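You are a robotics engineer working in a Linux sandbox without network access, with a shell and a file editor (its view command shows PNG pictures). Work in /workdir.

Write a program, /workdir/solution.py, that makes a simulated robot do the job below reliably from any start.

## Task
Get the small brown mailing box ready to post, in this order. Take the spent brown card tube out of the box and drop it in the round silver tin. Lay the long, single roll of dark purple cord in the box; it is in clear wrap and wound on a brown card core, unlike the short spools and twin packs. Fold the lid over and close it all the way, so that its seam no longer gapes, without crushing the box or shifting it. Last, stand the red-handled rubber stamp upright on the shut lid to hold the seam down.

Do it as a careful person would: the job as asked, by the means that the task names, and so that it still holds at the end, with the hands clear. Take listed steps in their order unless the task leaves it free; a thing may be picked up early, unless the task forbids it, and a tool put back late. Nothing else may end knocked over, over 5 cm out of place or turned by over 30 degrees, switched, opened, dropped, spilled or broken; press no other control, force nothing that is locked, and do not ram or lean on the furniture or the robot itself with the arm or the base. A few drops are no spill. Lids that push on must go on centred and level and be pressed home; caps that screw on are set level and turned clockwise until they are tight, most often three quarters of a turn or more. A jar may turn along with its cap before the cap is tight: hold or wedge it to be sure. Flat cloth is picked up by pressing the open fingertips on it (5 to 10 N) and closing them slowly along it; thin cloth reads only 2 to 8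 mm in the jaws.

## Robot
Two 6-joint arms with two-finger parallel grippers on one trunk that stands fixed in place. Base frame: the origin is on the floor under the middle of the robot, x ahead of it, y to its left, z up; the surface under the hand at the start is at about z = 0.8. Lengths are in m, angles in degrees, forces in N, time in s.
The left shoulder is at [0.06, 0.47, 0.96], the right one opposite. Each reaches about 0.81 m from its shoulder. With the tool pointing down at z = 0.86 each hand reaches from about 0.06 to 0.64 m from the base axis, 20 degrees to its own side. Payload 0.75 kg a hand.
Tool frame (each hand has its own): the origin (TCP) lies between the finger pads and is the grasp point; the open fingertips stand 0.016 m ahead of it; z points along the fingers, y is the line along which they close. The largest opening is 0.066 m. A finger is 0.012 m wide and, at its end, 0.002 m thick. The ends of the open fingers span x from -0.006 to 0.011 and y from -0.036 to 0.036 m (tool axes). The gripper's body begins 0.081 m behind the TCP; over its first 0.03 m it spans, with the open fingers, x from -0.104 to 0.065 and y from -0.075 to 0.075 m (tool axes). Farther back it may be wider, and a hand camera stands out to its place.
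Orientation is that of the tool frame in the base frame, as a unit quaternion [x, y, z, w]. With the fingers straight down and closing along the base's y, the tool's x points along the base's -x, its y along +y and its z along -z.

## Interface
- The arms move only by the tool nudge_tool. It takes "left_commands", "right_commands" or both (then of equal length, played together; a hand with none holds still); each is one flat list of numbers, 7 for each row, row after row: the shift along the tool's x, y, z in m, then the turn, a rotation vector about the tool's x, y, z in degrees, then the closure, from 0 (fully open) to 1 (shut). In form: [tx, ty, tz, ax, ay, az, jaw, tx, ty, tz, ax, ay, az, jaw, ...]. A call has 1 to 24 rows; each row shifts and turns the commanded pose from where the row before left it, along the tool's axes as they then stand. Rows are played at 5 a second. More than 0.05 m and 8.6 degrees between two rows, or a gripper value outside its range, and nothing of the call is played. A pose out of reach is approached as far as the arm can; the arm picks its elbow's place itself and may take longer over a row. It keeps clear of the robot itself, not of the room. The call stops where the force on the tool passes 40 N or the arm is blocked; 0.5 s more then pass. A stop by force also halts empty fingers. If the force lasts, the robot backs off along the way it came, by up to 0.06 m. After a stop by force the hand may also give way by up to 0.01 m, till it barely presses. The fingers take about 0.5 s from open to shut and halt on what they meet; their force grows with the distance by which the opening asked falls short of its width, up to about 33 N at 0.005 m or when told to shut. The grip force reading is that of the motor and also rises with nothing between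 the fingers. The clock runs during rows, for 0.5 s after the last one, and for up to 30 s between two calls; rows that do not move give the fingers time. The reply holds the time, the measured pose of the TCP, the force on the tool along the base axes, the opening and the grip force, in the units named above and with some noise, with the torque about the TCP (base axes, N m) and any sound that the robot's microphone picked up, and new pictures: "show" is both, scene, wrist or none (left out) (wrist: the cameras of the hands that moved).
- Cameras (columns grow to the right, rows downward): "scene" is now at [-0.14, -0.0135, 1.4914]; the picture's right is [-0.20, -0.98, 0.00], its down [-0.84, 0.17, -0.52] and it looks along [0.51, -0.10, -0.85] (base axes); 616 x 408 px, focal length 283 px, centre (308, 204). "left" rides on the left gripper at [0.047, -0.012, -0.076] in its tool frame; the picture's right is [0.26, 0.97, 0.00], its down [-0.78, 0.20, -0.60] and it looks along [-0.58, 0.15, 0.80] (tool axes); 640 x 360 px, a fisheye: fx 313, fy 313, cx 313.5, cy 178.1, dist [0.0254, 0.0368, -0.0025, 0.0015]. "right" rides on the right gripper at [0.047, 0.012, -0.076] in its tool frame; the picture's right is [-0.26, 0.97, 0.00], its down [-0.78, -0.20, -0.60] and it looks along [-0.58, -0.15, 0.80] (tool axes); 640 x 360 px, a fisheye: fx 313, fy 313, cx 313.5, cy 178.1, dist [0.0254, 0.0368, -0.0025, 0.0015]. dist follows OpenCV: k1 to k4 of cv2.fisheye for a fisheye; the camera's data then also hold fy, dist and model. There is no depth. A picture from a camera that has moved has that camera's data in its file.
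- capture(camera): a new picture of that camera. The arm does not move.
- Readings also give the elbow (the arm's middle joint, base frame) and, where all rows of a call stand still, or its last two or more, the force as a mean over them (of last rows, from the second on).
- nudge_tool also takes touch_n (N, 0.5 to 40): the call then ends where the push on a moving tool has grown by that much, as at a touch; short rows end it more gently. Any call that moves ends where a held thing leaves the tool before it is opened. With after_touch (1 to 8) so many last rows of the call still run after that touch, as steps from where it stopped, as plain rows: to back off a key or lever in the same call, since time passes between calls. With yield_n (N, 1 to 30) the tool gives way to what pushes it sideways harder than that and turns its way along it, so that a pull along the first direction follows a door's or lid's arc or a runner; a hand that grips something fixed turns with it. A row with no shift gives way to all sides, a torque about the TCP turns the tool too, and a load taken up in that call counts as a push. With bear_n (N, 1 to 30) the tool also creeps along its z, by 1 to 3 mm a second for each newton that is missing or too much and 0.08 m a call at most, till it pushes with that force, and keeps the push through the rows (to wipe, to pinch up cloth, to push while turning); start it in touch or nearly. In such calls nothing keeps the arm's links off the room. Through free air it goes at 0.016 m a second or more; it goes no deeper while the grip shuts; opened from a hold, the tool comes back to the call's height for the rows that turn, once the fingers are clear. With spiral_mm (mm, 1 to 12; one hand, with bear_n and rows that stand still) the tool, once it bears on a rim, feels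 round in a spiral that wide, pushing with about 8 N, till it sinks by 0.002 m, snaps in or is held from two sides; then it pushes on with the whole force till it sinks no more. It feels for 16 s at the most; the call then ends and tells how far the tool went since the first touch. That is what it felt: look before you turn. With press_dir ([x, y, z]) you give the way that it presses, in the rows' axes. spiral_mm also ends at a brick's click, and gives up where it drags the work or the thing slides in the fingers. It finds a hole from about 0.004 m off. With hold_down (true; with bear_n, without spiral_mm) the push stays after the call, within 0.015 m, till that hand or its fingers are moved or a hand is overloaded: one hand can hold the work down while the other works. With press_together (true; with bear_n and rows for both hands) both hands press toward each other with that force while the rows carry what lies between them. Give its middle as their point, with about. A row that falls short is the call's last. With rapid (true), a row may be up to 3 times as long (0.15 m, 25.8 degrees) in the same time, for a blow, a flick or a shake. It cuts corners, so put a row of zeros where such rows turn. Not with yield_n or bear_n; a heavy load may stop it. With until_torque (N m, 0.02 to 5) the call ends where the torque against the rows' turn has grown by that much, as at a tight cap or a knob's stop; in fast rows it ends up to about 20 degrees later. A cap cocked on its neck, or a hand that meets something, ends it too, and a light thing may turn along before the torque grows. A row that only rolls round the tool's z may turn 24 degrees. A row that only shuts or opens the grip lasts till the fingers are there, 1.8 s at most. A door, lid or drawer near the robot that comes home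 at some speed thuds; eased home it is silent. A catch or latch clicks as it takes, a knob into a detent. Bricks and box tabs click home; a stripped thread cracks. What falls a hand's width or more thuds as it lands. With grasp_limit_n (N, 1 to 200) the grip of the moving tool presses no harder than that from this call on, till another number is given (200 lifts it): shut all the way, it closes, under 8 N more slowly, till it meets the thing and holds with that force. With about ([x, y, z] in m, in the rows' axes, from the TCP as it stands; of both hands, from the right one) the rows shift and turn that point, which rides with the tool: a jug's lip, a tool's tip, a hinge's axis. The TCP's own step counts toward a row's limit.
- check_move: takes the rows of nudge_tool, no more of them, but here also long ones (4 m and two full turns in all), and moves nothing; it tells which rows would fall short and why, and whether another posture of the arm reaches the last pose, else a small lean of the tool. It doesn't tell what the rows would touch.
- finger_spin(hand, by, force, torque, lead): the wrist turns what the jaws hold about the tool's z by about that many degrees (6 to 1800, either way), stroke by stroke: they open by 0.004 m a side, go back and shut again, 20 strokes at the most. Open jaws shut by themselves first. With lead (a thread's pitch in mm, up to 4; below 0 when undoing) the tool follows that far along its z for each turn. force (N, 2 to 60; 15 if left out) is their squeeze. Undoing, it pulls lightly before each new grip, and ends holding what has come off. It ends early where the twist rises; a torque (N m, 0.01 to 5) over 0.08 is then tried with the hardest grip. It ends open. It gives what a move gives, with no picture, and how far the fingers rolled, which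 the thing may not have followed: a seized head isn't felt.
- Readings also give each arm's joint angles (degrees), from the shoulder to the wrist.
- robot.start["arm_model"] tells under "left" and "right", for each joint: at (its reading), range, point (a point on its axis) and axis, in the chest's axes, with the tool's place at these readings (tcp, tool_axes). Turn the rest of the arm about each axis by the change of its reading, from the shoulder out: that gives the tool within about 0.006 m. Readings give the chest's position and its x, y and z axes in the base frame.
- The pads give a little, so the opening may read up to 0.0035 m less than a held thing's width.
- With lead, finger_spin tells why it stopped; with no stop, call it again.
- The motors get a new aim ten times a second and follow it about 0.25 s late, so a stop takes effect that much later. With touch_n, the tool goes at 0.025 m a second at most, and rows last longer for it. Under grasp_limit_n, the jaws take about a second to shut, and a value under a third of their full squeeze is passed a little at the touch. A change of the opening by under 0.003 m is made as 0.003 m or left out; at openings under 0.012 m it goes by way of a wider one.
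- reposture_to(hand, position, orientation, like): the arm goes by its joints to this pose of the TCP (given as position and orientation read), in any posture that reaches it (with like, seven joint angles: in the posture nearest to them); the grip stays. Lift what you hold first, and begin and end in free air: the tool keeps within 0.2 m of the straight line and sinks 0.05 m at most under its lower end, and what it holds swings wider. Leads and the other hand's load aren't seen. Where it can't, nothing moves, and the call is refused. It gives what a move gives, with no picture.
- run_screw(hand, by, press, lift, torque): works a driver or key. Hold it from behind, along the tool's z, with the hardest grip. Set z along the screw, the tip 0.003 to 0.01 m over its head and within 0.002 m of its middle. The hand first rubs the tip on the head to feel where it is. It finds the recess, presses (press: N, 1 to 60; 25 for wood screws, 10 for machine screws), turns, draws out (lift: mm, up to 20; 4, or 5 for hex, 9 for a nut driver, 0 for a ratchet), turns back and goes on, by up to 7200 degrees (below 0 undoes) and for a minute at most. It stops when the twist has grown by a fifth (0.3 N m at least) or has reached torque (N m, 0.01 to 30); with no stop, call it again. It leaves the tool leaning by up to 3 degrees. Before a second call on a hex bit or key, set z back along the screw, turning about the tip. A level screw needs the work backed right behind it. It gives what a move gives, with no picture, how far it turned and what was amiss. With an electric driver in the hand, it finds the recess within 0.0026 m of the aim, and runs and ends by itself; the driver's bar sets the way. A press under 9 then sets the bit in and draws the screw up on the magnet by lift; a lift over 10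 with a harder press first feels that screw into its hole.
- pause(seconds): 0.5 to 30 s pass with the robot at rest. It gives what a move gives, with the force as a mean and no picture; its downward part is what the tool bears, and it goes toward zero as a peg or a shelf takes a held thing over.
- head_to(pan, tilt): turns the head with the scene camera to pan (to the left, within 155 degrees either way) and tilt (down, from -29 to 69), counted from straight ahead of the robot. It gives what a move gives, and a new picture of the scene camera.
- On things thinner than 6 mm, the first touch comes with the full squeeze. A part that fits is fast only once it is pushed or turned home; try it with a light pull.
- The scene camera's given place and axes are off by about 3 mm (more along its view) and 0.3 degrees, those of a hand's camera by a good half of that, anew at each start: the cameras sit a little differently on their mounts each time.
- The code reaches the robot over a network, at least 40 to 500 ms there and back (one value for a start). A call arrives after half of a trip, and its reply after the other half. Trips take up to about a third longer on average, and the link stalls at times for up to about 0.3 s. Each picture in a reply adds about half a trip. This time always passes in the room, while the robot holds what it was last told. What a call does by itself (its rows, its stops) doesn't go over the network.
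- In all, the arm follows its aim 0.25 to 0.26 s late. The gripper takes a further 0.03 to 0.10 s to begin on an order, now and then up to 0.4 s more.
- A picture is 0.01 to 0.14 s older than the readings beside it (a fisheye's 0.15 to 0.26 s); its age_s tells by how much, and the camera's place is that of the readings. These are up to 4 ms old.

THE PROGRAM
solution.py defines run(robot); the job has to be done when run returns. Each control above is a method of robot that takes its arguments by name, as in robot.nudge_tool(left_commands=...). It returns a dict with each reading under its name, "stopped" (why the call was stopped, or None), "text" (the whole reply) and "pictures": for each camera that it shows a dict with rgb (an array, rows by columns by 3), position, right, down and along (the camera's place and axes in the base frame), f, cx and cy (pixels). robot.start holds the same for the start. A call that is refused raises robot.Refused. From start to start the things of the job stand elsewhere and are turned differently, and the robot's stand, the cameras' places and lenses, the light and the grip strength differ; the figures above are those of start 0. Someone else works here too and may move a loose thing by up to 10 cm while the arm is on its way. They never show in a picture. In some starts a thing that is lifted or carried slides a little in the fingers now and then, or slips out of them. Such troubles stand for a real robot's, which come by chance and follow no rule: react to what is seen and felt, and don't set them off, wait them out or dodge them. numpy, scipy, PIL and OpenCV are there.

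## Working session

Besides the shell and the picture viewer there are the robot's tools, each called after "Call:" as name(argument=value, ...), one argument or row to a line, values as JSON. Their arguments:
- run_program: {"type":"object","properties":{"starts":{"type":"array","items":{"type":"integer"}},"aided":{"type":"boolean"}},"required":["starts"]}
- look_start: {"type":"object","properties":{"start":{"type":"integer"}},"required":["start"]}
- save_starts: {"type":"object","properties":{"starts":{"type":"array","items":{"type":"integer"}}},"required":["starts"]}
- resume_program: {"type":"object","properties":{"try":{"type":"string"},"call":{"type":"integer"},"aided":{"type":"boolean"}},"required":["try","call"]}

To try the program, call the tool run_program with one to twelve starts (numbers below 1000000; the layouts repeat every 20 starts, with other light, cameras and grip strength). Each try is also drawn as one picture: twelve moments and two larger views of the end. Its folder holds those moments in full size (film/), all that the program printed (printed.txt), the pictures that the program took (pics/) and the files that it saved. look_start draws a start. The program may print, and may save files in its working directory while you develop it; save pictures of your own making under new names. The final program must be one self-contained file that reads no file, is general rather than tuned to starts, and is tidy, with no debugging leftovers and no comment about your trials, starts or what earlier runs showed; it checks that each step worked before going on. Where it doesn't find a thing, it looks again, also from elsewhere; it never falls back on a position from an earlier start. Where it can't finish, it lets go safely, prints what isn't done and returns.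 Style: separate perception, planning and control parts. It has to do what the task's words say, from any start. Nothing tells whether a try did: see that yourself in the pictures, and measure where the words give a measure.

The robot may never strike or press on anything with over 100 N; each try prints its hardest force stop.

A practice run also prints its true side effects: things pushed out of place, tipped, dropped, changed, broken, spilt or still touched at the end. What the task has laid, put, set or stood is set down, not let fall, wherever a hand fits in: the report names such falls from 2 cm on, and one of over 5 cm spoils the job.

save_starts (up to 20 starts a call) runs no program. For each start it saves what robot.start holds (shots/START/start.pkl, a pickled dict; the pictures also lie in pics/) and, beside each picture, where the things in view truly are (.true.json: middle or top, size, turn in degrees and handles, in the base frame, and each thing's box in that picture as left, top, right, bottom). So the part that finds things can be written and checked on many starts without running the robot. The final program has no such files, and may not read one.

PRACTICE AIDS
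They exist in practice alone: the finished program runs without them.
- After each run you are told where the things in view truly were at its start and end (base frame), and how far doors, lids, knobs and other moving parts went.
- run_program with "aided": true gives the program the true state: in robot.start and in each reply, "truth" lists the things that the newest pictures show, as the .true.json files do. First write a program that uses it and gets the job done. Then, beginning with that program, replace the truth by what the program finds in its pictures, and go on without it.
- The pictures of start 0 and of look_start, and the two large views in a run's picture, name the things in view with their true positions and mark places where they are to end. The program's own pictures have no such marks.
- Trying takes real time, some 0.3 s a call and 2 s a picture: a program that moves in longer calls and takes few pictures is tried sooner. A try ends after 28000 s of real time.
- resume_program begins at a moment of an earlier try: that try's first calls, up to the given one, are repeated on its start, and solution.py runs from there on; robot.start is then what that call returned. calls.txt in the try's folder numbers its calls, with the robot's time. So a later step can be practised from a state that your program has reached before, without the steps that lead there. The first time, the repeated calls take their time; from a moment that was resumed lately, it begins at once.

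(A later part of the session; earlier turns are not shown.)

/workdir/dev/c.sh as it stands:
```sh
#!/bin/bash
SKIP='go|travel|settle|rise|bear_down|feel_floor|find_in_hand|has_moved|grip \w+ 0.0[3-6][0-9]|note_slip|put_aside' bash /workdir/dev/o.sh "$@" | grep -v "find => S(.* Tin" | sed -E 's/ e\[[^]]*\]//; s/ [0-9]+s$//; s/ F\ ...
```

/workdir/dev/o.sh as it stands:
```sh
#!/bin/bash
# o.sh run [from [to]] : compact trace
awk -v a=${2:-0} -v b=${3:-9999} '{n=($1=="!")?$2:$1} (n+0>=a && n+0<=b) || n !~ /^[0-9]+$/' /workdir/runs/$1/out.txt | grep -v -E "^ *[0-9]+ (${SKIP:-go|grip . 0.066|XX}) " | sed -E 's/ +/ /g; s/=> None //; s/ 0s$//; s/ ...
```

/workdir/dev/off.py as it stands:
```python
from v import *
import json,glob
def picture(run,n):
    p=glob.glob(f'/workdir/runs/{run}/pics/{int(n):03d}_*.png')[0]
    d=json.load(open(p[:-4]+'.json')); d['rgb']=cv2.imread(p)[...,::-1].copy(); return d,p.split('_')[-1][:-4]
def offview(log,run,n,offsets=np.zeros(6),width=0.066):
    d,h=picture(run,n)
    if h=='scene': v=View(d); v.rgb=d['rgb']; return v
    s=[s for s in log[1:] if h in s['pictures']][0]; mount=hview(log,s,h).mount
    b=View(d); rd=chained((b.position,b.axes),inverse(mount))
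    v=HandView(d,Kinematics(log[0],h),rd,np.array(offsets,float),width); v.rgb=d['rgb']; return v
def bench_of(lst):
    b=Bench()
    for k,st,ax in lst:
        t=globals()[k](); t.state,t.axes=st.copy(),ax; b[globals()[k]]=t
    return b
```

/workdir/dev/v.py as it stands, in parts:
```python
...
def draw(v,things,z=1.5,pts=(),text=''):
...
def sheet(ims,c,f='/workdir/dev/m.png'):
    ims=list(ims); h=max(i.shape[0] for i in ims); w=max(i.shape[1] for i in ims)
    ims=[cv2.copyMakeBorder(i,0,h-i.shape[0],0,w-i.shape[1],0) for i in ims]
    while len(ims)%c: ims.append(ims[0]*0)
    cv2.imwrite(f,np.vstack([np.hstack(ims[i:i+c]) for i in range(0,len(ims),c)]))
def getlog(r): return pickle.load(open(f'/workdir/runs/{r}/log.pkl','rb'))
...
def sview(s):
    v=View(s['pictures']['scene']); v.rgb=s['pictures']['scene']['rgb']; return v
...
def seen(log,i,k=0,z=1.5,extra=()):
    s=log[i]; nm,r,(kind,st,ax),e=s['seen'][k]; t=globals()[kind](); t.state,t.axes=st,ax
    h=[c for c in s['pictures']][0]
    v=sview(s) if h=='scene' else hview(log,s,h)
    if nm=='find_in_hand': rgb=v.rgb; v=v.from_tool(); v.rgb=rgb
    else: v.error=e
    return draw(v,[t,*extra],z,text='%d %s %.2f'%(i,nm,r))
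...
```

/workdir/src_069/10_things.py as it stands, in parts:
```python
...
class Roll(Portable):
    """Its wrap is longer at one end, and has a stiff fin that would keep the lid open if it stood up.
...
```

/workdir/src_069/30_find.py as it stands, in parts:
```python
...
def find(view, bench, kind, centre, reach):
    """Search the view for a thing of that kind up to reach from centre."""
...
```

Call:
run_program(
  starts=[312,313,314,315,316,317,318,319,320,321,322,323],
  aided=false,
)

```text
start 312: the program ran to its end; ended at 238 s after 95 calls; force stops 0; side effects: none; picture: runs/069_start312/film.png
truly, at the start (base frame, m): spent card core middle [0.39, 0.0, 0.825], turned -90.0 degrees; scrap tin top [0.463, -0.249, 0.804], turned 11.0 degrees; wrapped purple cone middle [0.444, 0.176, 0.815], turned -90.0 degrees; mailing box top [0.39, 0.0, 0.804], turned 90.0 degrees; mailing box lid middle [0.318, 0.0, 0.901], turned to 110.0 degrees (shut 0.0, open 115.0); rubber stamp middle [0.344, -0.172, 0.839], turned 25.0 degrees; mailing box top top [0.314, 0.0, 0.905], turned 90.0 degrees; kraft mailing box middle [0.39, 0.0, 0.821], turned 90.0 degrees; whale-fall blue cord spool middle [0.603, 0.089, 0.922], turned -90.0 degrees; jade blue cord spool middle [0.603, 0.059, 0.922], turned -90.0 degrees; prussian blue cord spool middle [0.603, 0.118, 0.922], turned -90.0 degrees; scrap tin middle [0.463, -0.249, 0.825], turned 11.0 degrees; iceland blue cord spool middle [0.603, 0.148, 0.922], turned -90.0 degrees; kraft sample tray middle [0.62, 0.08, 0.944], turned -90.0 degrees; moonlight blue cord spool middle [0.632, 0.088, 0.956], turned -90.0 degrees; wave blue cord spool middle [0.632, 0.118, 0.956], turned -90.0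 degrees
truly, at the end (base frame, m): spent card core middle [0.459, -0.252, 0.825], turned -177.0 degrees; scrap tin top [0.463, -0.249, 0.804], turned 11.0 degrees; mailing box top [0.39, -0.001, 0.804], turned 90.0 degrees; mailing box lid middle [0.399, -0.001, 0.842], turned to -0.0 degrees (shut 0.0, open 115.0); rubber stamp middle [0.407, 0.0, 0.883], turned 40.0 degrees; mailing box top top [0.405, -0.001, 0.844], turned 90.0 degrees; sponge middle [0.32, -0.6, 0.816]; spray bottle trigger middle [0.388, -0.807, 1.025], turned to -0.0 degrees (shut 0.0, open 20.0); scrap tin middle [0.463, -0.249, 0.825], turned 11.0 degrees; empty bobbin middle [0.525, 0.59, 0.822], turned 70.0 degrees; wrapped ivory spool middle [0.554, 0.443, 0.814], turned 46.0 degrees; wrapped coral spool middle [0.538, 0.336, 0.814], turned 72.0 degrees; red cord sample sachet middle [0.55, -0.565, 0.801], turned -86.0 degrees; wrapped lilac spool middle [0.527, 0.291, 0.814], turned 174.0 degrees; blue cord cone middle [0.605, 0.5, 0.862], turned -90.0 degrees; green cord sample sachet middle [0.54, -0.645, 0.801], turned -96.0 degrees
truly, parts that move: mailing box lid turns from 0 (shut) to 115 (open) degrees: 110 at the start, -0 to 110.1 on the way, -0 at the end; bench scale tare button slides from 0 (shut) to 2 (open) mm: -0 at the start, -0 to -0 on the way, -0 at the end; spray bottle trigger turns from 0 (shut) to 20 (open) degrees: -0 at the start, -0 to -0 on the way, -0 at the end
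! 66 None ['heard: thud']
The box is ready to post.

start 313: the program ran to its end; ended at 264 s after 102 calls; force stops 0; side effects: none; picture: runs/069_start313/film.png
truly, at the start (base frame, m): spent card core middle [0.39, 0.0, 0.825], turned -90.0 degrees; scrap tin top [0.463, -0.257, 0.804], turned 7.0 degrees; wrapped purple cone middle [0.444, 0.176, 0.815], turned -90.0 degrees; mailing box top [0.39, 0.0, 0.804], turned 90.0 degrees; mailing box lid middle [0.318, 0.0, 0.901], turned to 110.0 degrees (shut 0.0, open 115.0); rubber stamp middle [0.343, -0.354, 0.839], turned -114.0 degrees; mailing box top top [0.314, 0.0, 0.905], turned 90.0 degrees; kraft mailing box middle [0.39, 0.0, 0.821], turned 90.0 degrees; scrap tin middle [0.463, -0.257, 0.825], turned 7.0 degrees; bench scale tare button middle [0.544, -0.255, 0.819], slid to -0.0 (shut 0.0, open 0.002); prussian blue cord spool middle [0.603, 0.118, 0.922], turned -90.0 degrees; whale-fall blue cord spool middle [0.603, 0.089, 0.922], turned -90.0 degrees; iceland blue cord spool middle [0.603, 0.148, 0.922], turned -90.0 degrees; jade blue cord spool middle [0.603, 0.059, 0.922], turned -90.0 degrees; navy twin pack middle [0.562, -0.06, 0.814], turned -93.0 degrees; kraft sample tray middle [0.62, 0.08, 0.944], turned -90.0 degrees
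truly, at the end (base frame, m): spent card core middle [0.457, -0.26, 0.825], turned -152.0 degrees; scrap tin top [0.463, -0.257, 0.804], turned 7.0 degrees; wrapped purple cone middle [0.377, 0.004, 0.821], turned -180.0 degrees; mailing box top [0.391, 0.001, 0.804], turned 90.0 degrees; mailing box lid middle [0.4, 0.001, 0.842], turned to -0.0 degrees (shut 0.0, open 115.0); rubber stamp middle [0.41, 0.003, 0.883], turned -83.0 degrees; mailing box top top [0.406, 0.001, 0.844], turned 90.0 degrees; sponge middle [0.32, -0.6, 0.816]; scrap tin middle [0.463, -0.257, 0.825], turned 7.0 degrees; empty bobbin middle [0.535, 0.545, 0.822], turned 110.0 degrees; spray bottle trigger middle [0.388, -0.807, 1.025], turned to -0.0 degrees (shut 0.0, open 20.0); wrapped ivory spool middle [0.554, 0.444, 0.814], turned 46.0 degrees; wrapped coral spool middle [0.538, 0.336, 0.814], turned 72.0 degrees; wrapped lilac spool middle [0.527, 0.292, 0.814], turned 174.0 degrees; red cord sample sachet middle [0.55, -0.565, 0.801], turned -86.0 degrees; blue cord cone middle [0.605, 0.5, 0.862], turned -90.0 degrees
truly, parts that move: mailing box lid turns from 0 (shut) to 115 (open) degrees: 110 at the start, -0 to 110.2 on the way, -0 at the end; bench scale tare button slides from 0 (shut) to 2 (open) mm: -0 at the start, -0 to -0 on the way, -0 at the end; spray bottle trigger turns from 0 (shut) to 20 (open) degrees: -0 at the start, -0 to -0 on the way, -0 at the end
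! 74 None ['heard: thud']
The box is ready to post.

start 314: the program ran to its end; ended at 238 s after 93 calls; force stops 0; side effects: none; picture: runs/069_start314/film.png
truly, at the start (base frame, m): spent card core middle [0.39, 0.0, 0.825], turned -90.0 degrees; scrap tin top [0.395, -0.237, 0.804], turned 3.0 degrees; wrapped purple cone middle [0.444, 0.176, 0.815], turned -90.0 degrees; mailing box top [0.39, 0.0, 0.804], turned 90.0 degrees; mailing box lid middle [0.318, 0.0, 0.901], turned to 110.0 degrees (shut 0.0, open 115.0); rubber stamp middle [0.451, -0.36, 0.839], turned 31.0 degrees; mailing box top top [0.314, 0.0, 0.905], turned 90.0 degrees; scrap tin middle [0.395, -0.237, 0.825], turned 3.0 degrees; kraft mailing box middle [0.39, 0.0, 0.821], turned 90.0 degrees; bench scale tare button middle [0.544, -0.255, 0.819], slid to -0.0 (shut 0.0, open 0.002); navy twin pack middle [0.562, -0.06, 0.814], turned -93.0 degrees; whale-fall blue cord spool middle [0.603, 0.089, 0.922], turned -90.0 degrees; prussian blue cord spool middle [0.603, 0.118, 0.922], turned -90.0 degrees; jade blue cord spool middle [0.603, 0.059, 0.922], turned -90.0 degrees; iceland blue cord spool middle [0.603, 0.148, 0.922], turned -90.0 degrees; slate twin pack middle [0.57, -0.013, 0.814], turned -110.0 degrees
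truly, at the end (base frame, m): spent card core middle [0.388, -0.238, 0.825], turned -179.0 degrees; scrap tin top [0.395, -0.237, 0.804], turned 3.0 degrees; wrapped purple cone middle [0.387, -0.003, 0.818], turned -177.0 degrees; mailing box top [0.391, 0.002, 0.804], turned 90.0 degrees; mailing box lid middle [0.4, 0.002, 0.842], turned to -0.0 degrees (shut 0.0, open 115.0); rubber stamp middle [0.409, 0.001, 0.883], turned 77.0 degrees; mailing box top top [0.406, 0.002, 0.844], turned 90.0 degrees; sponge middle [0.32, -0.6, 0.816]; scrap tin middle [0.395, -0.237, 0.825], turned 3.0 degrees; empty bobbin middle [0.535, 0.545, 0.822], turned 110.0 degrees; empty bobbin middle [0.525, 0.59, 0.822], turned 70.0 degrees; wrapped ivory spool middle [0.554, 0.444, 0.814], turned 46.0 degrees; wrapped coral spool middle [0.538, 0.336, 0.814], turned 72.0 degrees; wrapped lilac spool middle [0.527, 0.292, 0.814], turned 174.0 degrees; red cord sample sachet middle [0.55, -0.565, 0.801], turned -86.0 degrees; blue cord cone middle [0.605, 0.5, 0.862], turned -90.0 degrees
truly, parts that move: mailing box lid turns from 0 (shut) to 115 (open) degrees: 110 at the start, -0 to 110.1 on the way, -0 at the end; bench scale tare button slides from 0 (shut) to 2 (open) mm: -0 at the start, -0 to -0 on the way, -0 at the end; printer power switch turns from -12 (shut) to 12 (open) degrees: -12 at the start, -12 to -12 on the way, -12 at the end; print button slides from 0 (shut) to 2 (open) mm: -0 at the start, -0 to -0 on the way, -0 at the end
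! 65 None ['heard: thud']
The box is ready to post.

start 315: the program ran to its end; ended at 265 s after 102 calls; force stops 0; side effects: none; picture: runs/069_start315/film.png
truly, at the start (base frame, m): spent card core middle [0.39, 0.05, 0.825], turned -90.0 degrees; scrap tin top [0.296, -0.128, 0.804], turned -77.0 degrees; wrapped purple cone middle [0.444, 0.226, 0.815], turned -90.0 degrees; mailing box top [0.39, 0.05, 0.804], turned 90.0 degrees; mailing box lid middle [0.318, 0.05, 0.901], turned to 110.0 degrees (shut 0.0, open 115.0); rubber stamp middle [0.394, -0.27, 0.839], turned 16.0 degrees; mailing box top top [0.314, 0.05, 0.905], turned 90.0 degrees; scrap tin middle [0.296, -0.128, 0.825], turned -77.0 degrees; iceland blue cord spool middle [0.603, 0.198, 0.922], turned -90.0 degrees; prussian blue cord spool middle [0.603, 0.168, 0.922], turned -90.0 degrees; whale-fall blue cord spool middle [0.603, 0.139, 0.922], turned -90.0 degrees; sea blue cord spool middle [0.632, 0.197, 0.956], turned -90.0 degrees; wave blue cord spool middle [0.632, 0.168, 0.956], turned -90.0 degrees; kraft mailing box middle [0.39, 0.05, 0.821], turned 90.0 degrees; jade blue cord spool middle [0.603, 0.109, 0.922], turned -90.0 degrees; moonlight blue cord spool middle [0.632, 0.138, 0.956], turned -90.0 degrees
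truly, at the end (base frame, m): spent card core middle [0.291, -0.127, 0.825], turned -30.0 degrees; scrap tin top [0.295, -0.128, 0.804], turned -77.0 degrees; mailing box lid middle [0.399, 0.048, 0.842], turned to -0.0 degrees (shut 0.0, open 115.0); rubber stamp middle [0.409, 0.053, 0.883], turned 63.0 degrees; mailing box top top [0.405, 0.048, 0.844], turned 90.0 degrees; sponge middle [0.32, -0.55, 0.816]; spray bottle trigger middle [0.388, -0.757, 1.025], turned to -0.0 degrees (shut 0.0, open 20.0); scrap tin middle [0.295, -0.128, 0.825], turned -77.0 degrees; wrapped coral spool middle [0.538, 0.386, 0.814], turned 72.0 degrees; wrapped lilac spool middle [0.527, 0.341, 0.814], turned 174.0 degrees; red cord sample sachet middle [0.55, -0.515, 0.801], turned -86.0 degrees; spray bottle middle [0.42, -0.775, 0.935], turned -30.0 degrees; wrapped ivory spool middle [0.554, 0.493, 0.814], turned 46.0 degrees; empty bobbin middle [0.535, 0.595, 0.822], turned 110.0 degrees; green cord sample sachet middle [0.54, -0.595, 0.801], turned -96.0 degrees; empty bobbin middle [0.525, 0.64, 0.822], turned 70.0 degrees
truly, parts that move: mailing box lid turns from 0 (shut) to 115 (open) degrees: 110 at the start, -0 to 110.1 on the way, -0 at the end; bench scale tare button slides from 0 (shut) to 2 (open) mm: -0 at the start, -0 to -0 on the way, -0 at the end; spray bottle trigger turns from 0 (shut) to 20 (open) degrees: -0 at the start, -0 to -0 on the way, -0 at the end; printer power switch turns from -12 (shut) to 12 (open) degrees: -12 at the start, -12 to -12 on the way, -12 at the end
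The box is ready to post.

start 316: the program ran to its end; ended at 268 s after 110 calls; force stops 0; side effects: none; picture: runs/069_start316/film.png
truly, at the start (base frame, m): spent card core middle [0.39, 0.0, 0.825], turned -90.0 degrees; scrap tin top [0.408, -0.288, 0.804], turned 116.0 degrees; wrapped purple cone middle [0.444, 0.176, 0.815], turned -90.0 degrees; mailing box top [0.39, 0.0, 0.804], turned 90.0 degrees; mailing box lid middle [0.318, 0.0, 0.901], turned to 110.0 degrees (shut 0.0, open 115.0); rubber stamp middle [0.329, -0.186, 0.839], turned -121.0 degrees; mailing box top top [0.314, 0.0, 0.905], turned 90.0 degrees; scrap tin middle [0.408, -0.288, 0.825], turned 116.0 degrees; kraft mailing box middle [0.39, 0.0, 0.821], turned 90.0 degrees; bench scale tare button middle [0.544, -0.255, 0.819], slid to -0.0 (shut 0.0, open 0.002); navy twin pack middle [0.562, -0.06, 0.814], turned -93.0 degrees; prussian blue cord spool middle [0.603, 0.118, 0.922], turned -90.0 degrees; whale-fall blue cord spool middle [0.603, 0.089, 0.922], turned -90.0 degrees; iceland blue cord spool middle [0.603, 0.148, 0.922], turned -90.0 degrees; jade blue cord spool middle [0.603, 0.059, 0.922], turned -90.0 degrees; wave blue cord spool middle [0.632, 0.118, 0.956], turned -90.0 degrees
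truly, at the end (base frame, m): spent card core middle [0.404, -0.292, 0.825], turned 176.0 degrees; scrap tin top [0.408, -0.288, 0.804], turned 116.0 degrees; mailing box lid middle [0.4, -0.001, 0.842], turned to -0.0 degrees (shut 0.0, open 115.0); rubber stamp middle [0.406, -0.003, 0.883], turned -109.0 degrees; mailing box top top [0.405, -0.001, 0.844], turned 90.0 degrees; sponge middle [0.32, -0.6, 0.816]; scrap tin middle [0.408, -0.288, 0.825], turned 116.0 degrees; empty bobbin middle [0.535, 0.545, 0.822], turned 110.0 degrees; spray bottle trigger middle [0.388, -0.807, 1.025], turned to -0.0 degrees (shut 0.0, open 20.0); wrapped ivory spool middle [0.554, 0.443, 0.814], turned 46.0 degrees; wrapped coral spool middle [0.538, 0.336, 0.814], turned 72.0 degrees; wrapped lilac spool middle [0.527, 0.291, 0.814], turned 174.0 degrees; red cord sample sachet middle [0.55, -0.565, 0.801], turned -86.0 degrees; blue cord cone middle [0.605, 0.5, 0.862], turned -90.0 degrees; blossom twin pack middle [0.585, 0.389, 0.814], turned -52.0 degrees; green cord sample sachet middle [0.54, -0.645, 0.801], turned -96.0 degrees
truly, parts that move: mailing box lid turns from 0 (shut) to 115 (open) degrees: 110 at the start, -0 to 110.1 on the way, -0 at the end; bench scale tare button slides from 0 (shut) to 2 (open) mm: -0 at the start, -0 to -0 on the way, -0 at the end; spray bottle trigger turns from 0 (shut) to 20 (open) degrees: -0 at the start, -0 to -0 on the way, -0 at the end
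The box is ready to post.

start 317: the program ran to its end; ended at 246 s after 96 calls; force stops 0; side effects: none; picture: runs/069_start317/film.png
truly, at the start (base frame, m): spent card core middle [0.39, 0.05, 0.825], turned -90.0 degrees; scrap tin top [0.417, -0.159, 0.804], turned 1.0 degrees; wrapped purple cone middle [0.444, 0.226, 0.815], turned -90.0 degrees; mailing box top [0.39, 0.05, 0.804], turned 90.0 degrees; mailing box lid middle [0.318, 0.05, 0.901], turned to 110.0 degrees (shut 0.0, open 115.0); rubber stamp middle [0.346, -0.078, 0.839], turned 81.0 degrees; mailing box top top [0.314, 0.05, 0.905], turned 90.0 degrees; kraft mailing box middle [0.39, 0.05, 0.821], turned 90.0 degrees; scrap tin middle [0.417, -0.159, 0.825], turned 1.0 degrees; jade blue cord spool middle [0.603, 0.109, 0.922], turned -90.0 degrees; whale-fall blue cord spool middle [0.603, 0.139, 0.922], turned -90.0 degrees; prussian blue cord spool middle [0.603, 0.168, 0.922], turned -90.0 degrees; iceland blue cord spool middle [0.603, 0.198, 0.922], turned -90.0 degrees; kraft sample tray middle [0.62, 0.13, 0.944], turned -90.0 degrees; moonlight blue cord spool middle [0.632, 0.138, 0.956], turned -90.0 degrees; wave blue cord spool middle [0.632, 0.168, 0.956], turned -90.0 degrees
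truly, at the end (base frame, m): spent card core middle [0.411, -0.161, 0.825], turned -137.0 degrees; mailing box top [0.391, 0.049, 0.804], turned 90.0 degrees; mailing box lid middle [0.4, 0.049, 0.842], turned to -0.0 degrees (shut 0.0, open 115.0); rubber stamp middle [0.414, 0.044, 0.883], turned 97.0 degrees; mailing box top top [0.406, 0.049, 0.844], turned 90.0 degrees; sponge middle [0.32, -0.55, 0.816]; spray bottle trigger middle [0.388, -0.757, 1.025], turned to -0.0 degrees (shut 0.0, open 20.0); wrapped coral spool middle [0.538, 0.386, 0.814], turned 72.0 degrees; wrapped lilac spool middle [0.527, 0.341, 0.814], turned 174.0 degrees; wrapped ivory spool middle [0.554, 0.493, 0.814], turned 46.0 degrees; red cord sample sachet middle [0.55, -0.515, 0.801], turned -86.0 degrees; spray bottle middle [0.42, -0.775, 0.935], turned -30.0 degrees; green cord sample sachet middle [0.54, -0.595, 0.801], turned -96.0 degrees; scrap tin middle [0.417, -0.159, 0.825], turned 1.0 degrees; blossom twin pack middle [0.585, 0.439, 0.814], turned -52.0 degrees; blue cord cone middle [0.605, 0.55, 0.862], turned -90.0 degrees
truly, parts that move: mailing box lid turns from 0 (shut) to 115 (open) degrees: 110 at the start, -0 to 110.1 on the way, -0 at the end; bench scale tare button slides from 0 (shut) to 2 (open) mm: -0 at the start, -0 to -0 on the way, -0 at the end; spray bottle trigger turns from 0 (shut) to 20 (open) degrees: -0 at the start, -0 to -0 on the way, -0 at the end
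The box is ready to post.

start 318: the program ran to its end; ended at 270 s after 102 calls; force stops 0; side effects: none; picture: runs/069_start318/film.png
truly, at the start (base frame, m): spent card core middle [0.39, 0.05, 0.825], turned -90.0 degrees; scrap tin top [0.421, -0.076, 0.804], turned 13.0 degrees; wrapped purple cone middle [0.444, 0.226, 0.815], turned -90.0 degrees; mailing box top [0.39, 0.05, 0.804], turned 90.0 degrees; mailing box lid middle [0.318, 0.05, 0.901], turned to 110.0 degrees (shut 0.0, open 115.0); rubber stamp middle [0.38, -0.212, 0.839], turned 82.0 degrees; mailing box top top [0.314, 0.05, 0.905], turned 90.0 degrees; kraft mailing box middle [0.39, 0.05, 0.821], turned 90.0 degrees; scrap tin middle [0.421, -0.076, 0.825], turned 13.0 degrees; whale-fall blue cord spool middle [0.603, 0.139, 0.922], turned -90.0 degrees; prussian blue cord spool middle [0.603, 0.168, 0.922], turned -90.0 degrees; jade blue cord spool middle [0.603, 0.109, 0.922], turned -90.0 degrees; iceland blue cord spool middle [0.603, 0.198, 0.922], turned -90.0 degrees; moonlight blue cord spool middle [0.632, 0.138, 0.956], turned -90.0 degrees; wave blue cord spool middle [0.632, 0.168, 0.956], turned -90.0 degrees; kraft sample tray middle [0.62, 0.13, 0.944], turned -90.0 degrees
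truly, at the end (base frame, m): spent card core middle [0.414, -0.084, 0.825], turned -165.0 degrees; mailing box top [0.394, 0.05, 0.804], turned 89.0 degrees; mailing box lid middle [0.403, 0.05, 0.842], turned to -0.0 degrees (shut 0.0, open 115.0); rubber stamp middle [0.406, 0.053, 0.883], turned 127.0 degrees; mailing box top top [0.409, 0.05, 0.844], turned 89.0 degrees; sponge middle [0.32, -0.55, 0.816]; spray bottle trigger middle [0.388, -0.757, 1.025], turned to -0.0 degrees (shut 0.0, open 20.0); wrapped coral spool middle [0.538, 0.386, 0.814], turned 72.0 degrees; wrapped lilac spool middle [0.527, 0.341, 0.814], turned 174.0 degrees; wrapped ivory spool middle [0.554, 0.493, 0.814], turned 46.0 degrees; red cord sample sachet middle [0.55, -0.515, 0.801], turned -86.0 degrees; empty bobbin middle [0.535, 0.595, 0.822], turned 110.0 degrees; spray bottle middle [0.42, -0.775, 0.935], turned -30.0 degrees; empty bobbin middle [0.525, 0.64, 0.822], turned 70.0 degrees; green cord sample sachet middle [0.54, -0.595, 0.801], turned -96.0 degrees; blossom twin pack middle [0.585, 0.439, 0.814], turned -52.0 degrees
truly, parts that move: mailing box lid turns from 0 (shut) to 115 (open) degrees: 110 at the start, -0 to 110.5 on the way, -0 at the end; bench scale tare button slides from 0 (shut) to 2 (open) mm: -0 at the start, -0 to -0 on the way, -0 at the end; spray bottle trigger turns from 0 (shut) to 20 (open) degrees: -0 at the start, -0 to -0 on the way, -0 at the end
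The box is ready to post.

start 319: the program ran to its end; ended at 330 s after 123 calls; force stops 0; side effects: none; picture: runs/069_start319/film.png
truly, at the start (base frame, m): spent card core middle [0.39, 0.05, 0.825], turned -90.0 degrees; scrap tin top [0.319, -0.092, 0.804], turned 7.0 degrees; wrapped purple cone middle [0.444, 0.226, 0.815], turned -90.0 degrees; mailing box top [0.39, 0.05, 0.804], turned 90.0 degrees; mailing box lid middle [0.318, 0.05, 0.901], turned to 110.0 degrees (shut 0.0, open 115.0); rubber stamp middle [0.344, -0.358, 0.839], turned 59.0 degrees; mailing box top top [0.314, 0.05, 0.905], turned 90.0 degrees; scrap tin middle [0.319, -0.092, 0.825], turned 7.0 degrees; kraft mailing box middle [0.39, 0.05, 0.821], turned 90.0 degrees; iceland blue cord spool middle [0.603, 0.198, 0.922], turned -90.0 degrees; prussian blue cord spool middle [0.603, 0.168, 0.922], turned -90.0 degrees; whale-fall blue cord spool middle [0.603, 0.139, 0.922], turned -90.0 degrees; jade blue cord spool middle [0.603, 0.109, 0.922], turned -90.0 degrees; sea blue cord spool middle [0.632, 0.197, 0.956], turned -90.0 degrees; wave blue cord spool middle [0.632, 0.168, 0.956], turned -90.0 degrees; moonlight blue cord spool middle [0.632, 0.138, 0.956], turned -90.0 degrees
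truly, at the end (base frame, m): spent card core middle [0.314, -0.098, 0.825], turned -98.0 degrees; scrap tin top [0.319, -0.092, 0.804], turned 8.0 degrees; mailing box top [0.389, 0.05, 0.804], turned 90.0 degrees; mailing box lid middle [0.398, 0.05, 0.842], turned to -0.0 degrees (shut 0.0, open 115.0); rubber stamp middle [0.41, 0.047, 0.883], turned 119.0 degrees; mailing box top top [0.404, 0.05, 0.844], turned 90.0 degrees; sponge middle [0.32, -0.55, 0.816]; spray bottle trigger middle [0.388, -0.757, 1.025], turned to -0.0 degrees (shut 0.0, open 20.0); wrapped coral spool middle [0.538, 0.386, 0.814], turned 72.0 degrees; wrapped lilac spool middle [0.527, 0.341, 0.814], turned 174.0 degrees; wrapped ivory spool middle [0.554, 0.493, 0.814], turned 46.0 degrees; red cord sample sachet middle [0.55, -0.515, 0.801], turned -86.0 degrees; spray bottle middle [0.42, -0.775, 0.935], turned -30.0 degrees; green cord sample sachet middle [0.54, -0.595, 0.801], turned -96.0 degrees; blossom twin pack middle [0.585, 0.439, 0.814], turned -52.0 degrees; blue cord cone middle [0.605, 0.55, 0.862], turned -90.0 degrees
truly, parts that move: mailing box lid turns from 0 (shut) to 115 (open) degrees: 110 at the start, -0 to 110.1 on the way, -0 at the end; bench scale tare button slides from 0 (shut) to 2 (open) mm: -0 at the start, -0 to -0 on the way, -0 at the end; spray bottle trigger turns from 0 (shut) to 20 (open) degrees: -0 at the start, -0 to -0 on the way, -0 at the end
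The box is ready to post.

start 320: the program ran to its end; ended at 244 s after 98 calls; force stops 0; side effects: none; picture: runs/069_start320/film.png
truly, at the start (base frame, m): spent card core middle [0.39, 0.0, 0.825], turned -90.0 degrees; scrap tin top [0.449, -0.274, 0.804], turned -103.0 degrees; wrapped purple cone middle [0.444, 0.176, 0.815], turned -90.0 degrees; mailing box top [0.39, 0.0, 0.804], turned 90.0 degrees; mailing box lid middle [0.318, 0.0, 0.901], turned to 110.0 degrees (shut 0.0, open 115.0); rubber stamp middle [0.276, -0.201, 0.839], turned -111.0 degrees; mailing box top top [0.314, 0.0, 0.905], turned 90.0 degrees; scrap tin middle [0.449, -0.274, 0.825], turned -103.0 degrees; kraft mailing box middle [0.39, 0.0, 0.821], turned 90.0 degrees; bench scale tare button middle [0.544, -0.255, 0.819], slid to -0.0 (shut 0.0, open 0.002); navy twin pack middle [0.562, -0.06, 0.814], turned -93.0 degrees; jade blue cord spool middle [0.603, 0.059, 0.922], turned -90.0 degrees; whale-fall blue cord spool middle [0.603, 0.089, 0.922], turned -90.0 degrees; prussian blue cord spool middle [0.603, 0.118, 0.922], turned -90.0 degrees; iceland blue cord spool middle [0.603, 0.148, 0.922], turned -90.0 degrees; moonlight blue cord spool middle [0.632, 0.088, 0.956], turned -90.0 degrees
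truly, at the end (base frame, m): spent card core middle [0.44, -0.274, 0.825], turned -178.0 degrees; scrap tin top [0.447, -0.272, 0.804], turned -102.0 degrees; wrapped purple cone middle [0.384, -0.001, 0.821], turned -177.0 degrees; mailing box top [0.392, 0.002, 0.804], turned 90.0 degrees; mailing box lid middle [0.401, 0.002, 0.842], turned to -0.0 degrees (shut 0.0, open 115.0); rubber stamp middle [0.409, 0.004, 0.883], turned -95.0 degrees; mailing box top top [0.407, 0.002, 0.844], turned 90.0 degrees; sponge middle [0.32, -0.6, 0.816]; scrap tin middle [0.447, -0.272, 0.825], turned -102.0 degrees; empty bobbin middle [0.535, 0.545, 0.822], turned 110.0 degrees; empty bobbin middle [0.525, 0.59, 0.822], turned 70.0 degrees; wrapped ivory spool middle [0.554, 0.444, 0.814], turned 46.0 degrees; wrapped coral spool middle [0.538, 0.336, 0.814], turned 72.0 degrees; wrapped lilac spool middle [0.527, 0.292, 0.814], turned 174.0 degrees; red cord sample sachet middle [0.55, -0.565, 0.801], turned -86.0 degrees; blue cord cone middle [0.605, 0.5, 0.862], turned -90.0 degrees
truly, parts that move: mailing box lid turns from 0 (shut) to 115 (open) degrees: 110 at the start, -0 to 110.1 on the way, -0 at the end; bench scale tare button slides from 0 (shut) to 2 (open) mm: -0 at the start, -0 to -0 on the way, -0 at the end; spray bottle trigger turns from 0 (shut) to 20 (open) degrees: -0 at the start, -0 to -0 on the way, -0 at the end
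! 70 None ['heard: thud']
The box is ready to post.

start 321: the program ran to its end; ended at 256 s after 93 calls; force stops 0; side effects: none; picture: runs/069_start321/film.png
truly, at the start (base frame, m): scrap tin top [0.327, -0.153, 0.804], turned 58.0 degrees; wrapped purple cone middle [0.444, 0.176, 0.815], turned -90.0 degrees; mailing box lid middle [0.318, 0.0, 0.901], turned to 110.0 degrees (shut 0.0, open 115.0); rubber stamp middle [0.267, -0.297, 0.839], turned 113.0 degrees; mailing box top top [0.314, 0.0, 0.905], turned 90.0 degrees; scrap tin middle [0.327, -0.153, 0.825], turned 58.0 degrees; kraft mailing box middle [0.39, 0.0, 0.821], turned 90.0 degrees; prussian blue cord spool middle [0.603, 0.118, 0.922], turned -90.0 degrees; whale-fall blue cord spool middle [0.603, 0.089, 0.922], turned -90.0 degrees; iceland blue cord spool middle [0.603, 0.148, 0.922], turned -90.0 degrees; jade blue cord spool middle [0.603, 0.059, 0.922], turned -90.0 degrees; wave blue cord spool middle [0.632, 0.118, 0.956], turned -90.0 degrees; moonlight blue cord spool middle [0.632, 0.088, 0.956], turned -90.0 degrees; kraft sample tray middle [0.62, 0.08, 0.944], turned -90.0 degrees; sea blue cord spool middle [0.632, 0.147, 0.956], turned -90.0 degrees; wrapped dusky rose spool middle [0.549, 0.158, 0.815], turned -17.0 degrees
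truly, at the end (base frame, m): spent card core middle [0.323, -0.16, 0.825], turned -150.0 degrees; scrap tin top [0.327, -0.153, 0.804], turned 58.0 degrees; wrapped purple cone middle [0.381, 0.001, 0.818], turned -178.0 degrees; mailing box top [0.392, 0.001, 0.804], turned 90.0 degrees; mailing box lid middle [0.401, 0.001, 0.842], turned to -0.0 degrees (shut 0.0, open 115.0); rubber stamp middle [0.41, 0.004, 0.883], turned 127.0 degrees; mailing box top top [0.407, 0.001, 0.844], turned 90.0 degrees; sponge middle [0.32, -0.6, 0.816]; scrap tin middle [0.327, -0.153, 0.825], turned 58.0 degrees; empty bobbin middle [0.525, 0.59, 0.822], turned 70.0 degrees; wrapped ivory spool middle [0.554, 0.444, 0.814], turned 46.0 degrees; wrapped coral spool middle [0.538, 0.336, 0.814], turned 72.0 degrees; wrapped lilac spool middle [0.527, 0.292, 0.814], turned 174.0 degrees; red cord sample sachet middle [0.55, -0.565, 0.801], turned -86.0 degrees; blue cord cone middle [0.605, 0.5, 0.862], turned -90.0 degrees; green cord sample sachet middle [0.54, -0.645, 0.801], turned -96.0 degrees
truly, parts that move: mailing box lid turns from 0 (shut) to 115 (open) degrees: 110 at the start, -0 to 110.1 on the way, -0 at the end; bench scale tare button slides from 0 (shut) to 2 (open) mm: -0 at the start, -0 to -0 on the way, -0 at the end; spray bottle trigger turns from 0 (shut) to 20 (open) degrees: -0 at the start, -0 to -0 on the way, -0 at the end
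! 66 None ['heard: thud']
The box is ready to post.

start 322: the program ran to its end; ended at 265 s after 96 calls; force stops 0; side effects: none; picture: runs/069_start322/film.png
truly, at the start (base frame, m): scrap tin top [0.303, -0.207, 0.804], turned -32.0 degrees; wrapped purple cone middle [0.444, 0.176, 0.815], turned -90.0 degrees; mailing box lid middle [0.318, 0.0, 0.901], turned to 110.0 degrees (shut 0.0, open 115.0); rubber stamp middle [0.41, -0.277, 0.839], turned -136.0 degrees; mailing box top top [0.314, 0.0, 0.905], turned 90.0 degrees; scrap tin middle [0.303, -0.207, 0.825], turned -32.0 degrees; kraft mailing box middle [0.39, 0.0, 0.821], turned 90.0 degrees; whale-fall blue cord spool middle [0.603, 0.089, 0.922], turned -90.0 degrees; prussian blue cord spool middle [0.603, 0.118, 0.922], turned -90.0 degrees; jade blue cord spool middle [0.603, 0.059, 0.922], turned -90.0 degrees; iceland blue cord spool middle [0.603, 0.148, 0.922], turned -90.0 degrees; kraft sample tray middle [0.62, 0.08, 0.944], turned -90.0 degrees; moonlight blue cord spool middle [0.632, 0.088, 0.956], turned -90.0 degrees; wave blue cord spool middle [0.632, 0.118, 0.956], turned -90.0 degrees; sea blue cord spool middle [0.632, 0.147, 0.956], turned -90.0 degrees; wrapped dusky rose spool middle [0.549, 0.158, 0.815], turned -17.0 degrees
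truly, at the end (base frame, m): spent card core middle [0.298, -0.212, 0.825], turned -165.0 degrees; scrap tin top [0.303, -0.207, 0.804], turned -32.0 degrees; wrapped purple cone middle [0.383, -0.003, 0.818], turned -178.0 degrees; mailing box top [0.389, 0.001, 0.804], turned 90.0 degrees; mailing box lid middle [0.398, 0.001, 0.842], turned to -0.0 degrees (shut 0.0, open 115.0); rubber stamp middle [0.408, 0.001, 0.883], turned -106.0 degrees; mailing box top top [0.404, 0.001, 0.844], turned 90.0 degrees; sponge middle [0.32, -0.6, 0.816]; scrap tin middle [0.303, -0.207, 0.825], turned -32.0 degrees; empty bobbin middle [0.535, 0.545, 0.822], turned 110.0 degrees; wrapped ivory spool middle [0.554, 0.443, 0.814], turned 46.0 degrees; wrapped coral spool middle [0.538, 0.336, 0.814], turned 72.0 degrees; wrapped lilac spool middle [0.527, 0.291, 0.814], turned 174.0 degrees; red cord sample sachet middle [0.55, -0.565, 0.801], turned -86.0 degrees; blue cord cone middle [0.605, 0.5, 0.862], turned -90.0 degrees; blossom twin pack middle [0.585, 0.389, 0.814], turned -52.0 degrees
truly, parts that move: mailing box lid turns from 0 (shut) to 115 (open) degrees: 110 at the start, -0 to 110.1 on the way, -0 at the end; bench scale tare button slides from 0 (shut) to 2 (open) mm: -0 at the start, -0 to -0 on the way, -0 at the end; spray bottle trigger turns from 0 (shut) to 20 (open) degrees: -0 at the start, -0 to -0 on the way, -0 at the end
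! 66 None ['heard: thud']
The box is ready to post.

start 323: the program ran to its end; ended at 253 s after 102 calls; force stops 0; side effects: none; picture: runs/069_start323/film.png
truly, at the start (base frame, m): spent card core middle [0.39, 0.0, 0.825], turned -90.0 degrees; scrap tin top [0.453, -0.295, 0.804], turned -90.0 degrees; wrapped purple cone middle [0.444, 0.176, 0.815], turned -90.0 degrees; mailing box top [0.39, 0.0, 0.804], turned 90.0 degrees; mailing box lid middle [0.318, 0.0, 0.901], turned to 110.0 degrees (shut 0.0, open 115.0); rubber stamp middle [0.333, -0.304, 0.839], turned 86.0 degrees; mailing box top top [0.314, 0.0, 0.905], turned 90.0 degrees; kraft mailing box middle [0.39, 0.0, 0.821], turned 90.0 degrees; scrap tin middle [0.453, -0.295, 0.825], turned -90.0 degrees; bench scale tare button middle [0.544, -0.255, 0.819], slid to -0.0 (shut 0.0, open 0.002); prussian blue cord spool middle [0.603, 0.118, 0.922], turned -90.0 degrees; whale-fall blue cord spool middle [0.603, 0.089, 0.922], turned -90.0 degrees; iceland blue cord spool middle [0.603, 0.148, 0.922], turned -90.0 degrees; jade blue cord spool middle [0.603, 0.059, 0.922], turned -90.0 degrees; navy twin pack middle [0.562, -0.06, 0.814], turned -93.0 degrees; wave blue cord spool middle [0.632, 0.118, 0.956], turned -90.0 degrees
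truly, at the end (base frame, m): spent card core middle [0.448, -0.296, 0.825], turned 149.0 degrees; scrap tin top [0.453, -0.295, 0.804], turned -90.0 degrees; mailing box top [0.391, 0.0, 0.804], turned 90.0 degrees; mailing box lid middle [0.401, 0.0, 0.842], turned to -0.0 degrees (shut 0.0, open 115.0); rubber stamp middle [0.408, 0.001, 0.883], turned 118.0 degrees; mailing box top top [0.406, 0.0, 0.844], turned 90.0 degrees; sponge middle [0.32, -0.6, 0.816]; scrap tin middle [0.453, -0.295, 0.825], turned -90.0 degrees; spray bottle trigger middle [0.388, -0.807, 1.025], turned to -0.0 degrees (shut 0.0, open 20.0); wrapped ivory spool middle [0.554, 0.444, 0.814], turned 46.0 degrees; wrapped coral spool middle [0.538, 0.336, 0.814], turned 72.0 degrees; wrapped lilac spool middle [0.527, 0.292, 0.814], turned 174.0 degrees; red cord sample sachet middle [0.55, -0.565, 0.801], turned -86.0 degrees; blue cord cone middle [0.605, 0.5, 0.862], turned -90.0 degrees; blossom twin pack middle [0.585, 0.389, 0.814], turned -52.0 degrees; green cord sample sachet middle [0.54, -0.645, 0.801], turned -96.0 degrees
truly, parts that move: mailing box lid turns from 0 (shut) to 115 (open) degrees: 110 at the start, -0 to 110.1 on the way, -0 at the end; bench scale tare button slides from 0 (shut) to 2 (open) mm: -0 at the start, -0 to -0 on the way, -0 at the end; spray bottle trigger turns from 0 (shut) to 20 (open) degrees: -0 at the start, -0 to -0 on the way, -0 at the end; printer power switch turns from -12 (shut) to 12 (open) degrees: -12 at the start, -12 to -12 on the way, -12 at the end
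! 73 None ['heard: thud']
The box is ready to post.
```

```bash
cd /workdir/dev; cat > aud.py <<'EOF'
from off import *
import os,collections
lo=int(sys.argv[1]); D=collections.defaultdict(list)
runs=[r for r in sorted(os.listdir('/workdir/runs')) if os.path.exists(f'/workdir/runs/{r}/log.pkl') and int(r[:3])>=lo]
for r in runs:
    log=getlog(r)
    for i,s in enumerate(log):
        for nm,rt,th,e in s.get('seen',[]):
            if not th: continue
            h='scene' if 'scene' in s['pictures'] and i else 'hand'
            z=th[1][2]; where=''
            if th[0]=='Roll' and nm!='find_in_hand': where='up' if z>.817 else 'bench'
            if th[0]=='Stamp' and nm!='find_in_hand': where='up' if z>.83 else 'bench'
            if th[0]=='Tube' and nm!='find_in_hand': where='box' if abs(th[1][0]-.39)<.05 and -.06<th[1][1]<.17 else 'else'
            if th[0]=='Box': where='shut' if th[1][6]<30 else 'open'
            D[(th[0],nm,h,where)].append((round(rt,2),r[:3]+r[9:],i))
for k in sorted(D):
    v=sorted(D[k]); print(*k,len(v),'med %.2f'%v[len(v)//2][0],' '.join('%.2f@%s:%d'%x for x in v[:4]))
EOF
python3 aud.py 50
```

```text
Box align hand open 139 med 0.90 0.00@053236:58 0.00@053255:78 0.00@069316:70 0.01@069318:61
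Box align hand shut 85 med 0.81 0.10@051225:90 0.12@053238:83 0.14@053245:82 0.15@053238:80
Box align scene open 124 med 0.94 0.00@053236:59 0.00@053255:79 0.00@069316:71 0.01@069318:62
Box align scene shut 48 med 0.96 0.12@053238:84 0.14@053245:83 0.38@053242:87 0.39@069318:93
Box find scene open 262 med 0.89 0.64@051235:29 0.74@051226:22 0.74@069321:6 0.75@069315:28
Box find scene shut 98 med 0.86 0.34@053239:92 0.43@069319:100 0.52@069319:92 0.53@053239:102
Roll align hand bench 171 med 0.84 0.10@050222:37 0.10@050222:37 0.14@053236:36 0.32@061275:10
Roll align hand up 3 med 0.68 0.61@051233:67 0.68@051233:74 0.95@053237:65
Roll find hand bench 180 med 0.72 0.19@061216:81 0.42@067311:116 0.47@050222:53 0.48@068216:83
Roll find hand up 45 med 0.88 0.63@051233:70 0.65@069316:78 0.67@051233:86 0.72@069320:65
Roll find scene bench 66 med 0.85 -0.07@069317:3 -0.07@069317:4 -0.07@069317:5 0.72@051225:3
Stamp align hand bench 45 med 0.91 0.85@067311:166 0.85@069314:76 0.85@069320:81 0.86@053240:78
Stamp find hand bench 45 med 0.88 0.77@069314:74 0.78@053240:76 0.81@053239:105 0.82@056274:73
Stamp find hand up 41 med 0.93 0.83@069312:94 0.85@051229:92 0.86@051232:107 0.86@069316:109
Stamp find scene bench 58 med 0.91 0.81@067311:3 0.81@068311:3 0.85@051224:3 0.85@069314:3
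Stamp find_in_hand hand  46 med 0.81 0.69@051232:99 0.70@069322:84 0.72@053244:88 0.72@069316:101
Tin align hand  84 med 0.70 0.46@067311:20 0.51@053241:18 0.53@051226:17 0.53@069323:26
Tin align scene  2 med 0.62 0.46@067311:21 0.62@069315:20
Tin find scene  132 med 0.87 0.56@051235:23 0.56@069315:20 0.68@051229:59 0.74@051228:25
Tube align hand box 48 med 0.91 0.11@051231:12 0.15@069318:11 0.15@069323:11 0.17@053246:11
Tube find hand box 47 med 0.83 0.74@069315:8 0.75@051225:8 0.75@053245:9 0.77@051225:16
Tube find hand else 42 med 0.88 0.63@051229:30 0.76@053241:28 0.78@056290:27 0.80@053239:28
Tube find scene box 1 med 0.76 0.76@051229:9
Tube find_in_hand hand  42 med 0.95 0.67@051229:19 0.73@053255:18 0.80@069313:27 0.85@069321:19
```

```bash
cd /workdir; bash dev/c.sh 069_start317 0 12 | cut -c1-140; bash dev/c.sh 069_start319 70 125 | cut -c1-150; cd dev; cat > t11.py <<'EOF'
from off import *
log=getlog('069_start317'); ims=[]
for i in (3,4,5):
    s=log[i]; k=[j for j,f in enumerate(s['finds']) if f[1]=='Roll'][0]
    lst,kind,c,reach,err,spread=s['finds'][k]; b=bench_of(lst); v=sview(s); out=[]
    for d in (-np.inf,.6,.65,.7,.75):
        Roll.DARKNESS=d; q=find(v,b,Roll,c,reach); out.append(round(q.rating,2))
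    print(i,out); ims.append(draw(v,[],1))
log=getlog('069_start319')
ims+=[seen(log,92,0,1),seen(log,100,0,1)]
sheet(ims,3)
EOF
python3 t11.py
```

```text
 3 find => S(.94 Box[.3863 .0503] yaw .2 lid 110.4)
 3 find => S(.94 Stamp[.3441 -.0786 .8] z[-0 0 1])
 3 find => S(-.07 Roll?[.3426 -.0656 .8152] z[.17 .98 -0])
 4 find => S(-.07 Roll?[.3426 -.0656 .8152] z[.17 .98 -0])
 5 find => S(-.07 Roll?[.3417 -.0673 .8152] z[.15 .99 -0])
 6 find => S(.78 Roll?[.4295 .2222 .8151] z[1 .01 -0])
 9 find => S(.88 Box[.3865 .0496] yaw -.4 lid 111.3)
 9 align => S(1.00 Box[.3865 .0506] yaw .9 lid 110.6) d[-2 2 1]
 11 align => S(1.00 Box[.3864 .0502] yaw 1.0 lid 110.4) d[-1 -0 0]
 11 find => S(.83 Tube[.3868 .0505 .825] z[.01 0 1])
 11 plan_move => T(9.0 R ([.388 .046 .847] <90,26,8>) -> ([.415 -.158 .861] <45,10,0>) Tin)
The box is ready to post.
 71 find => S(.72 Box[.3871 .0522] yaw .1 lid -.7)
 71 align => S(.90 Box[.387 .0522] yaw .5 lid -.9) d[1 3 -4]
 72 find => S(.77 Box[.3871 .0522] yaw .1 lid -.8)
 75 find => S(.91 Stamp[.3353 -.3583 .7997] z[.01 -0 1])
 75 plan_move => T(7.8 R ([.336 -.359 .863] <15,18,0>) -> ([.404 .052 .905] <60,18,0>) Box)
 77 align => S(.95 Stamp[.3356 -.3587 .7997] z[.01 -0 1]) d[-0 4 1]
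 80 grip R 0 20.000 at [.3356 -.358 .8617] w.023
 81 pick R Stamp ([.336 -.359 .863] <15,18,0>) 0 => True
 84 align => S(.56 Box[.3871 .052] yaw 1.1 lid -2.3) d[-2 4 -1]
 84 put R <60,18,0> => False
 84 put R <58,19,1> => False
 89 lower R ([.262 .061 .857] <58,14,1>) => True
 91 put R <58,19,1> => True
 92 find => S(.52 Box[.377 .0456] yaw 18.6 lid -3.0)
 96 find => S(.91 Stamp[.2623 .0538 .7995] z[-0 0 1]) d[0 0 1]
 96 plan_move => T(.5 L ([.262 .054 .862] <-60,18,0>) -> ([.393 .051 .905] <-45,18,0>) Box)
 99 align => S(.99 Stamp[.2621 .0547 .7995] z[-0 0 1]) d[-1 -8 3]
 99 pick L Stamp ([.262 .054 .862] <-60,18,0>) 0 => False
 100 find => S(.43 Box[.4042 .0302] yaw -88.1 lid -12.2)
 102 find => S(.70 Box[.3871 .0521] yaw .0 lid -.8)
 105 find => S(.88 Stamp[.2613 .0651 .7993] z[-0 -0 1]) d[0 -0 1]
 105 plan_move => T(.4 L ([.261 .065 .862] <-60,18,0>) -> ([.404 .052 .905] <-45,18,0>) Box)
 107 align => S(.98 Stamp[.2616 .0647 .7993] z[-0 -0 1]) d[-1 -0 1]
 110 grip L 0 20.000 at [.2634 .0634 .8612] w.024
 111 pick L Stamp ([.261 .065 .862] <-60,18,0>) 1 => True
 113 align => S(.73 Box[.387 .0523] yaw .3 lid -1.5) d[-1 -2 -0]
 117 lower L ([.404 .052 .904] <-45,20,1>) => True
 119 put L <-45,18,0> => True
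 122 align => S(.99 Box[.387 .0523] yaw .3 lid -.9) d[-0 -1 0]
 122 find => S(.92 Stamp[.4072 .0495 .8437] z[.01 -0 1])
The box is ready to post.
3 [np.float64(0.75), np.float64(0.72), np.float64(0.66), np.float64(0.62), np.float64(-0.07)]
4 [np.float64(0.74), np.float64(0.68), np.float64(0.66), np.float64(0.57), np.float64(-0.07)]
5 [np.float64(0.71), np.float64(0.71), np.float64(0.68), np.float64(0.59), np.float64(-0.07)]
```

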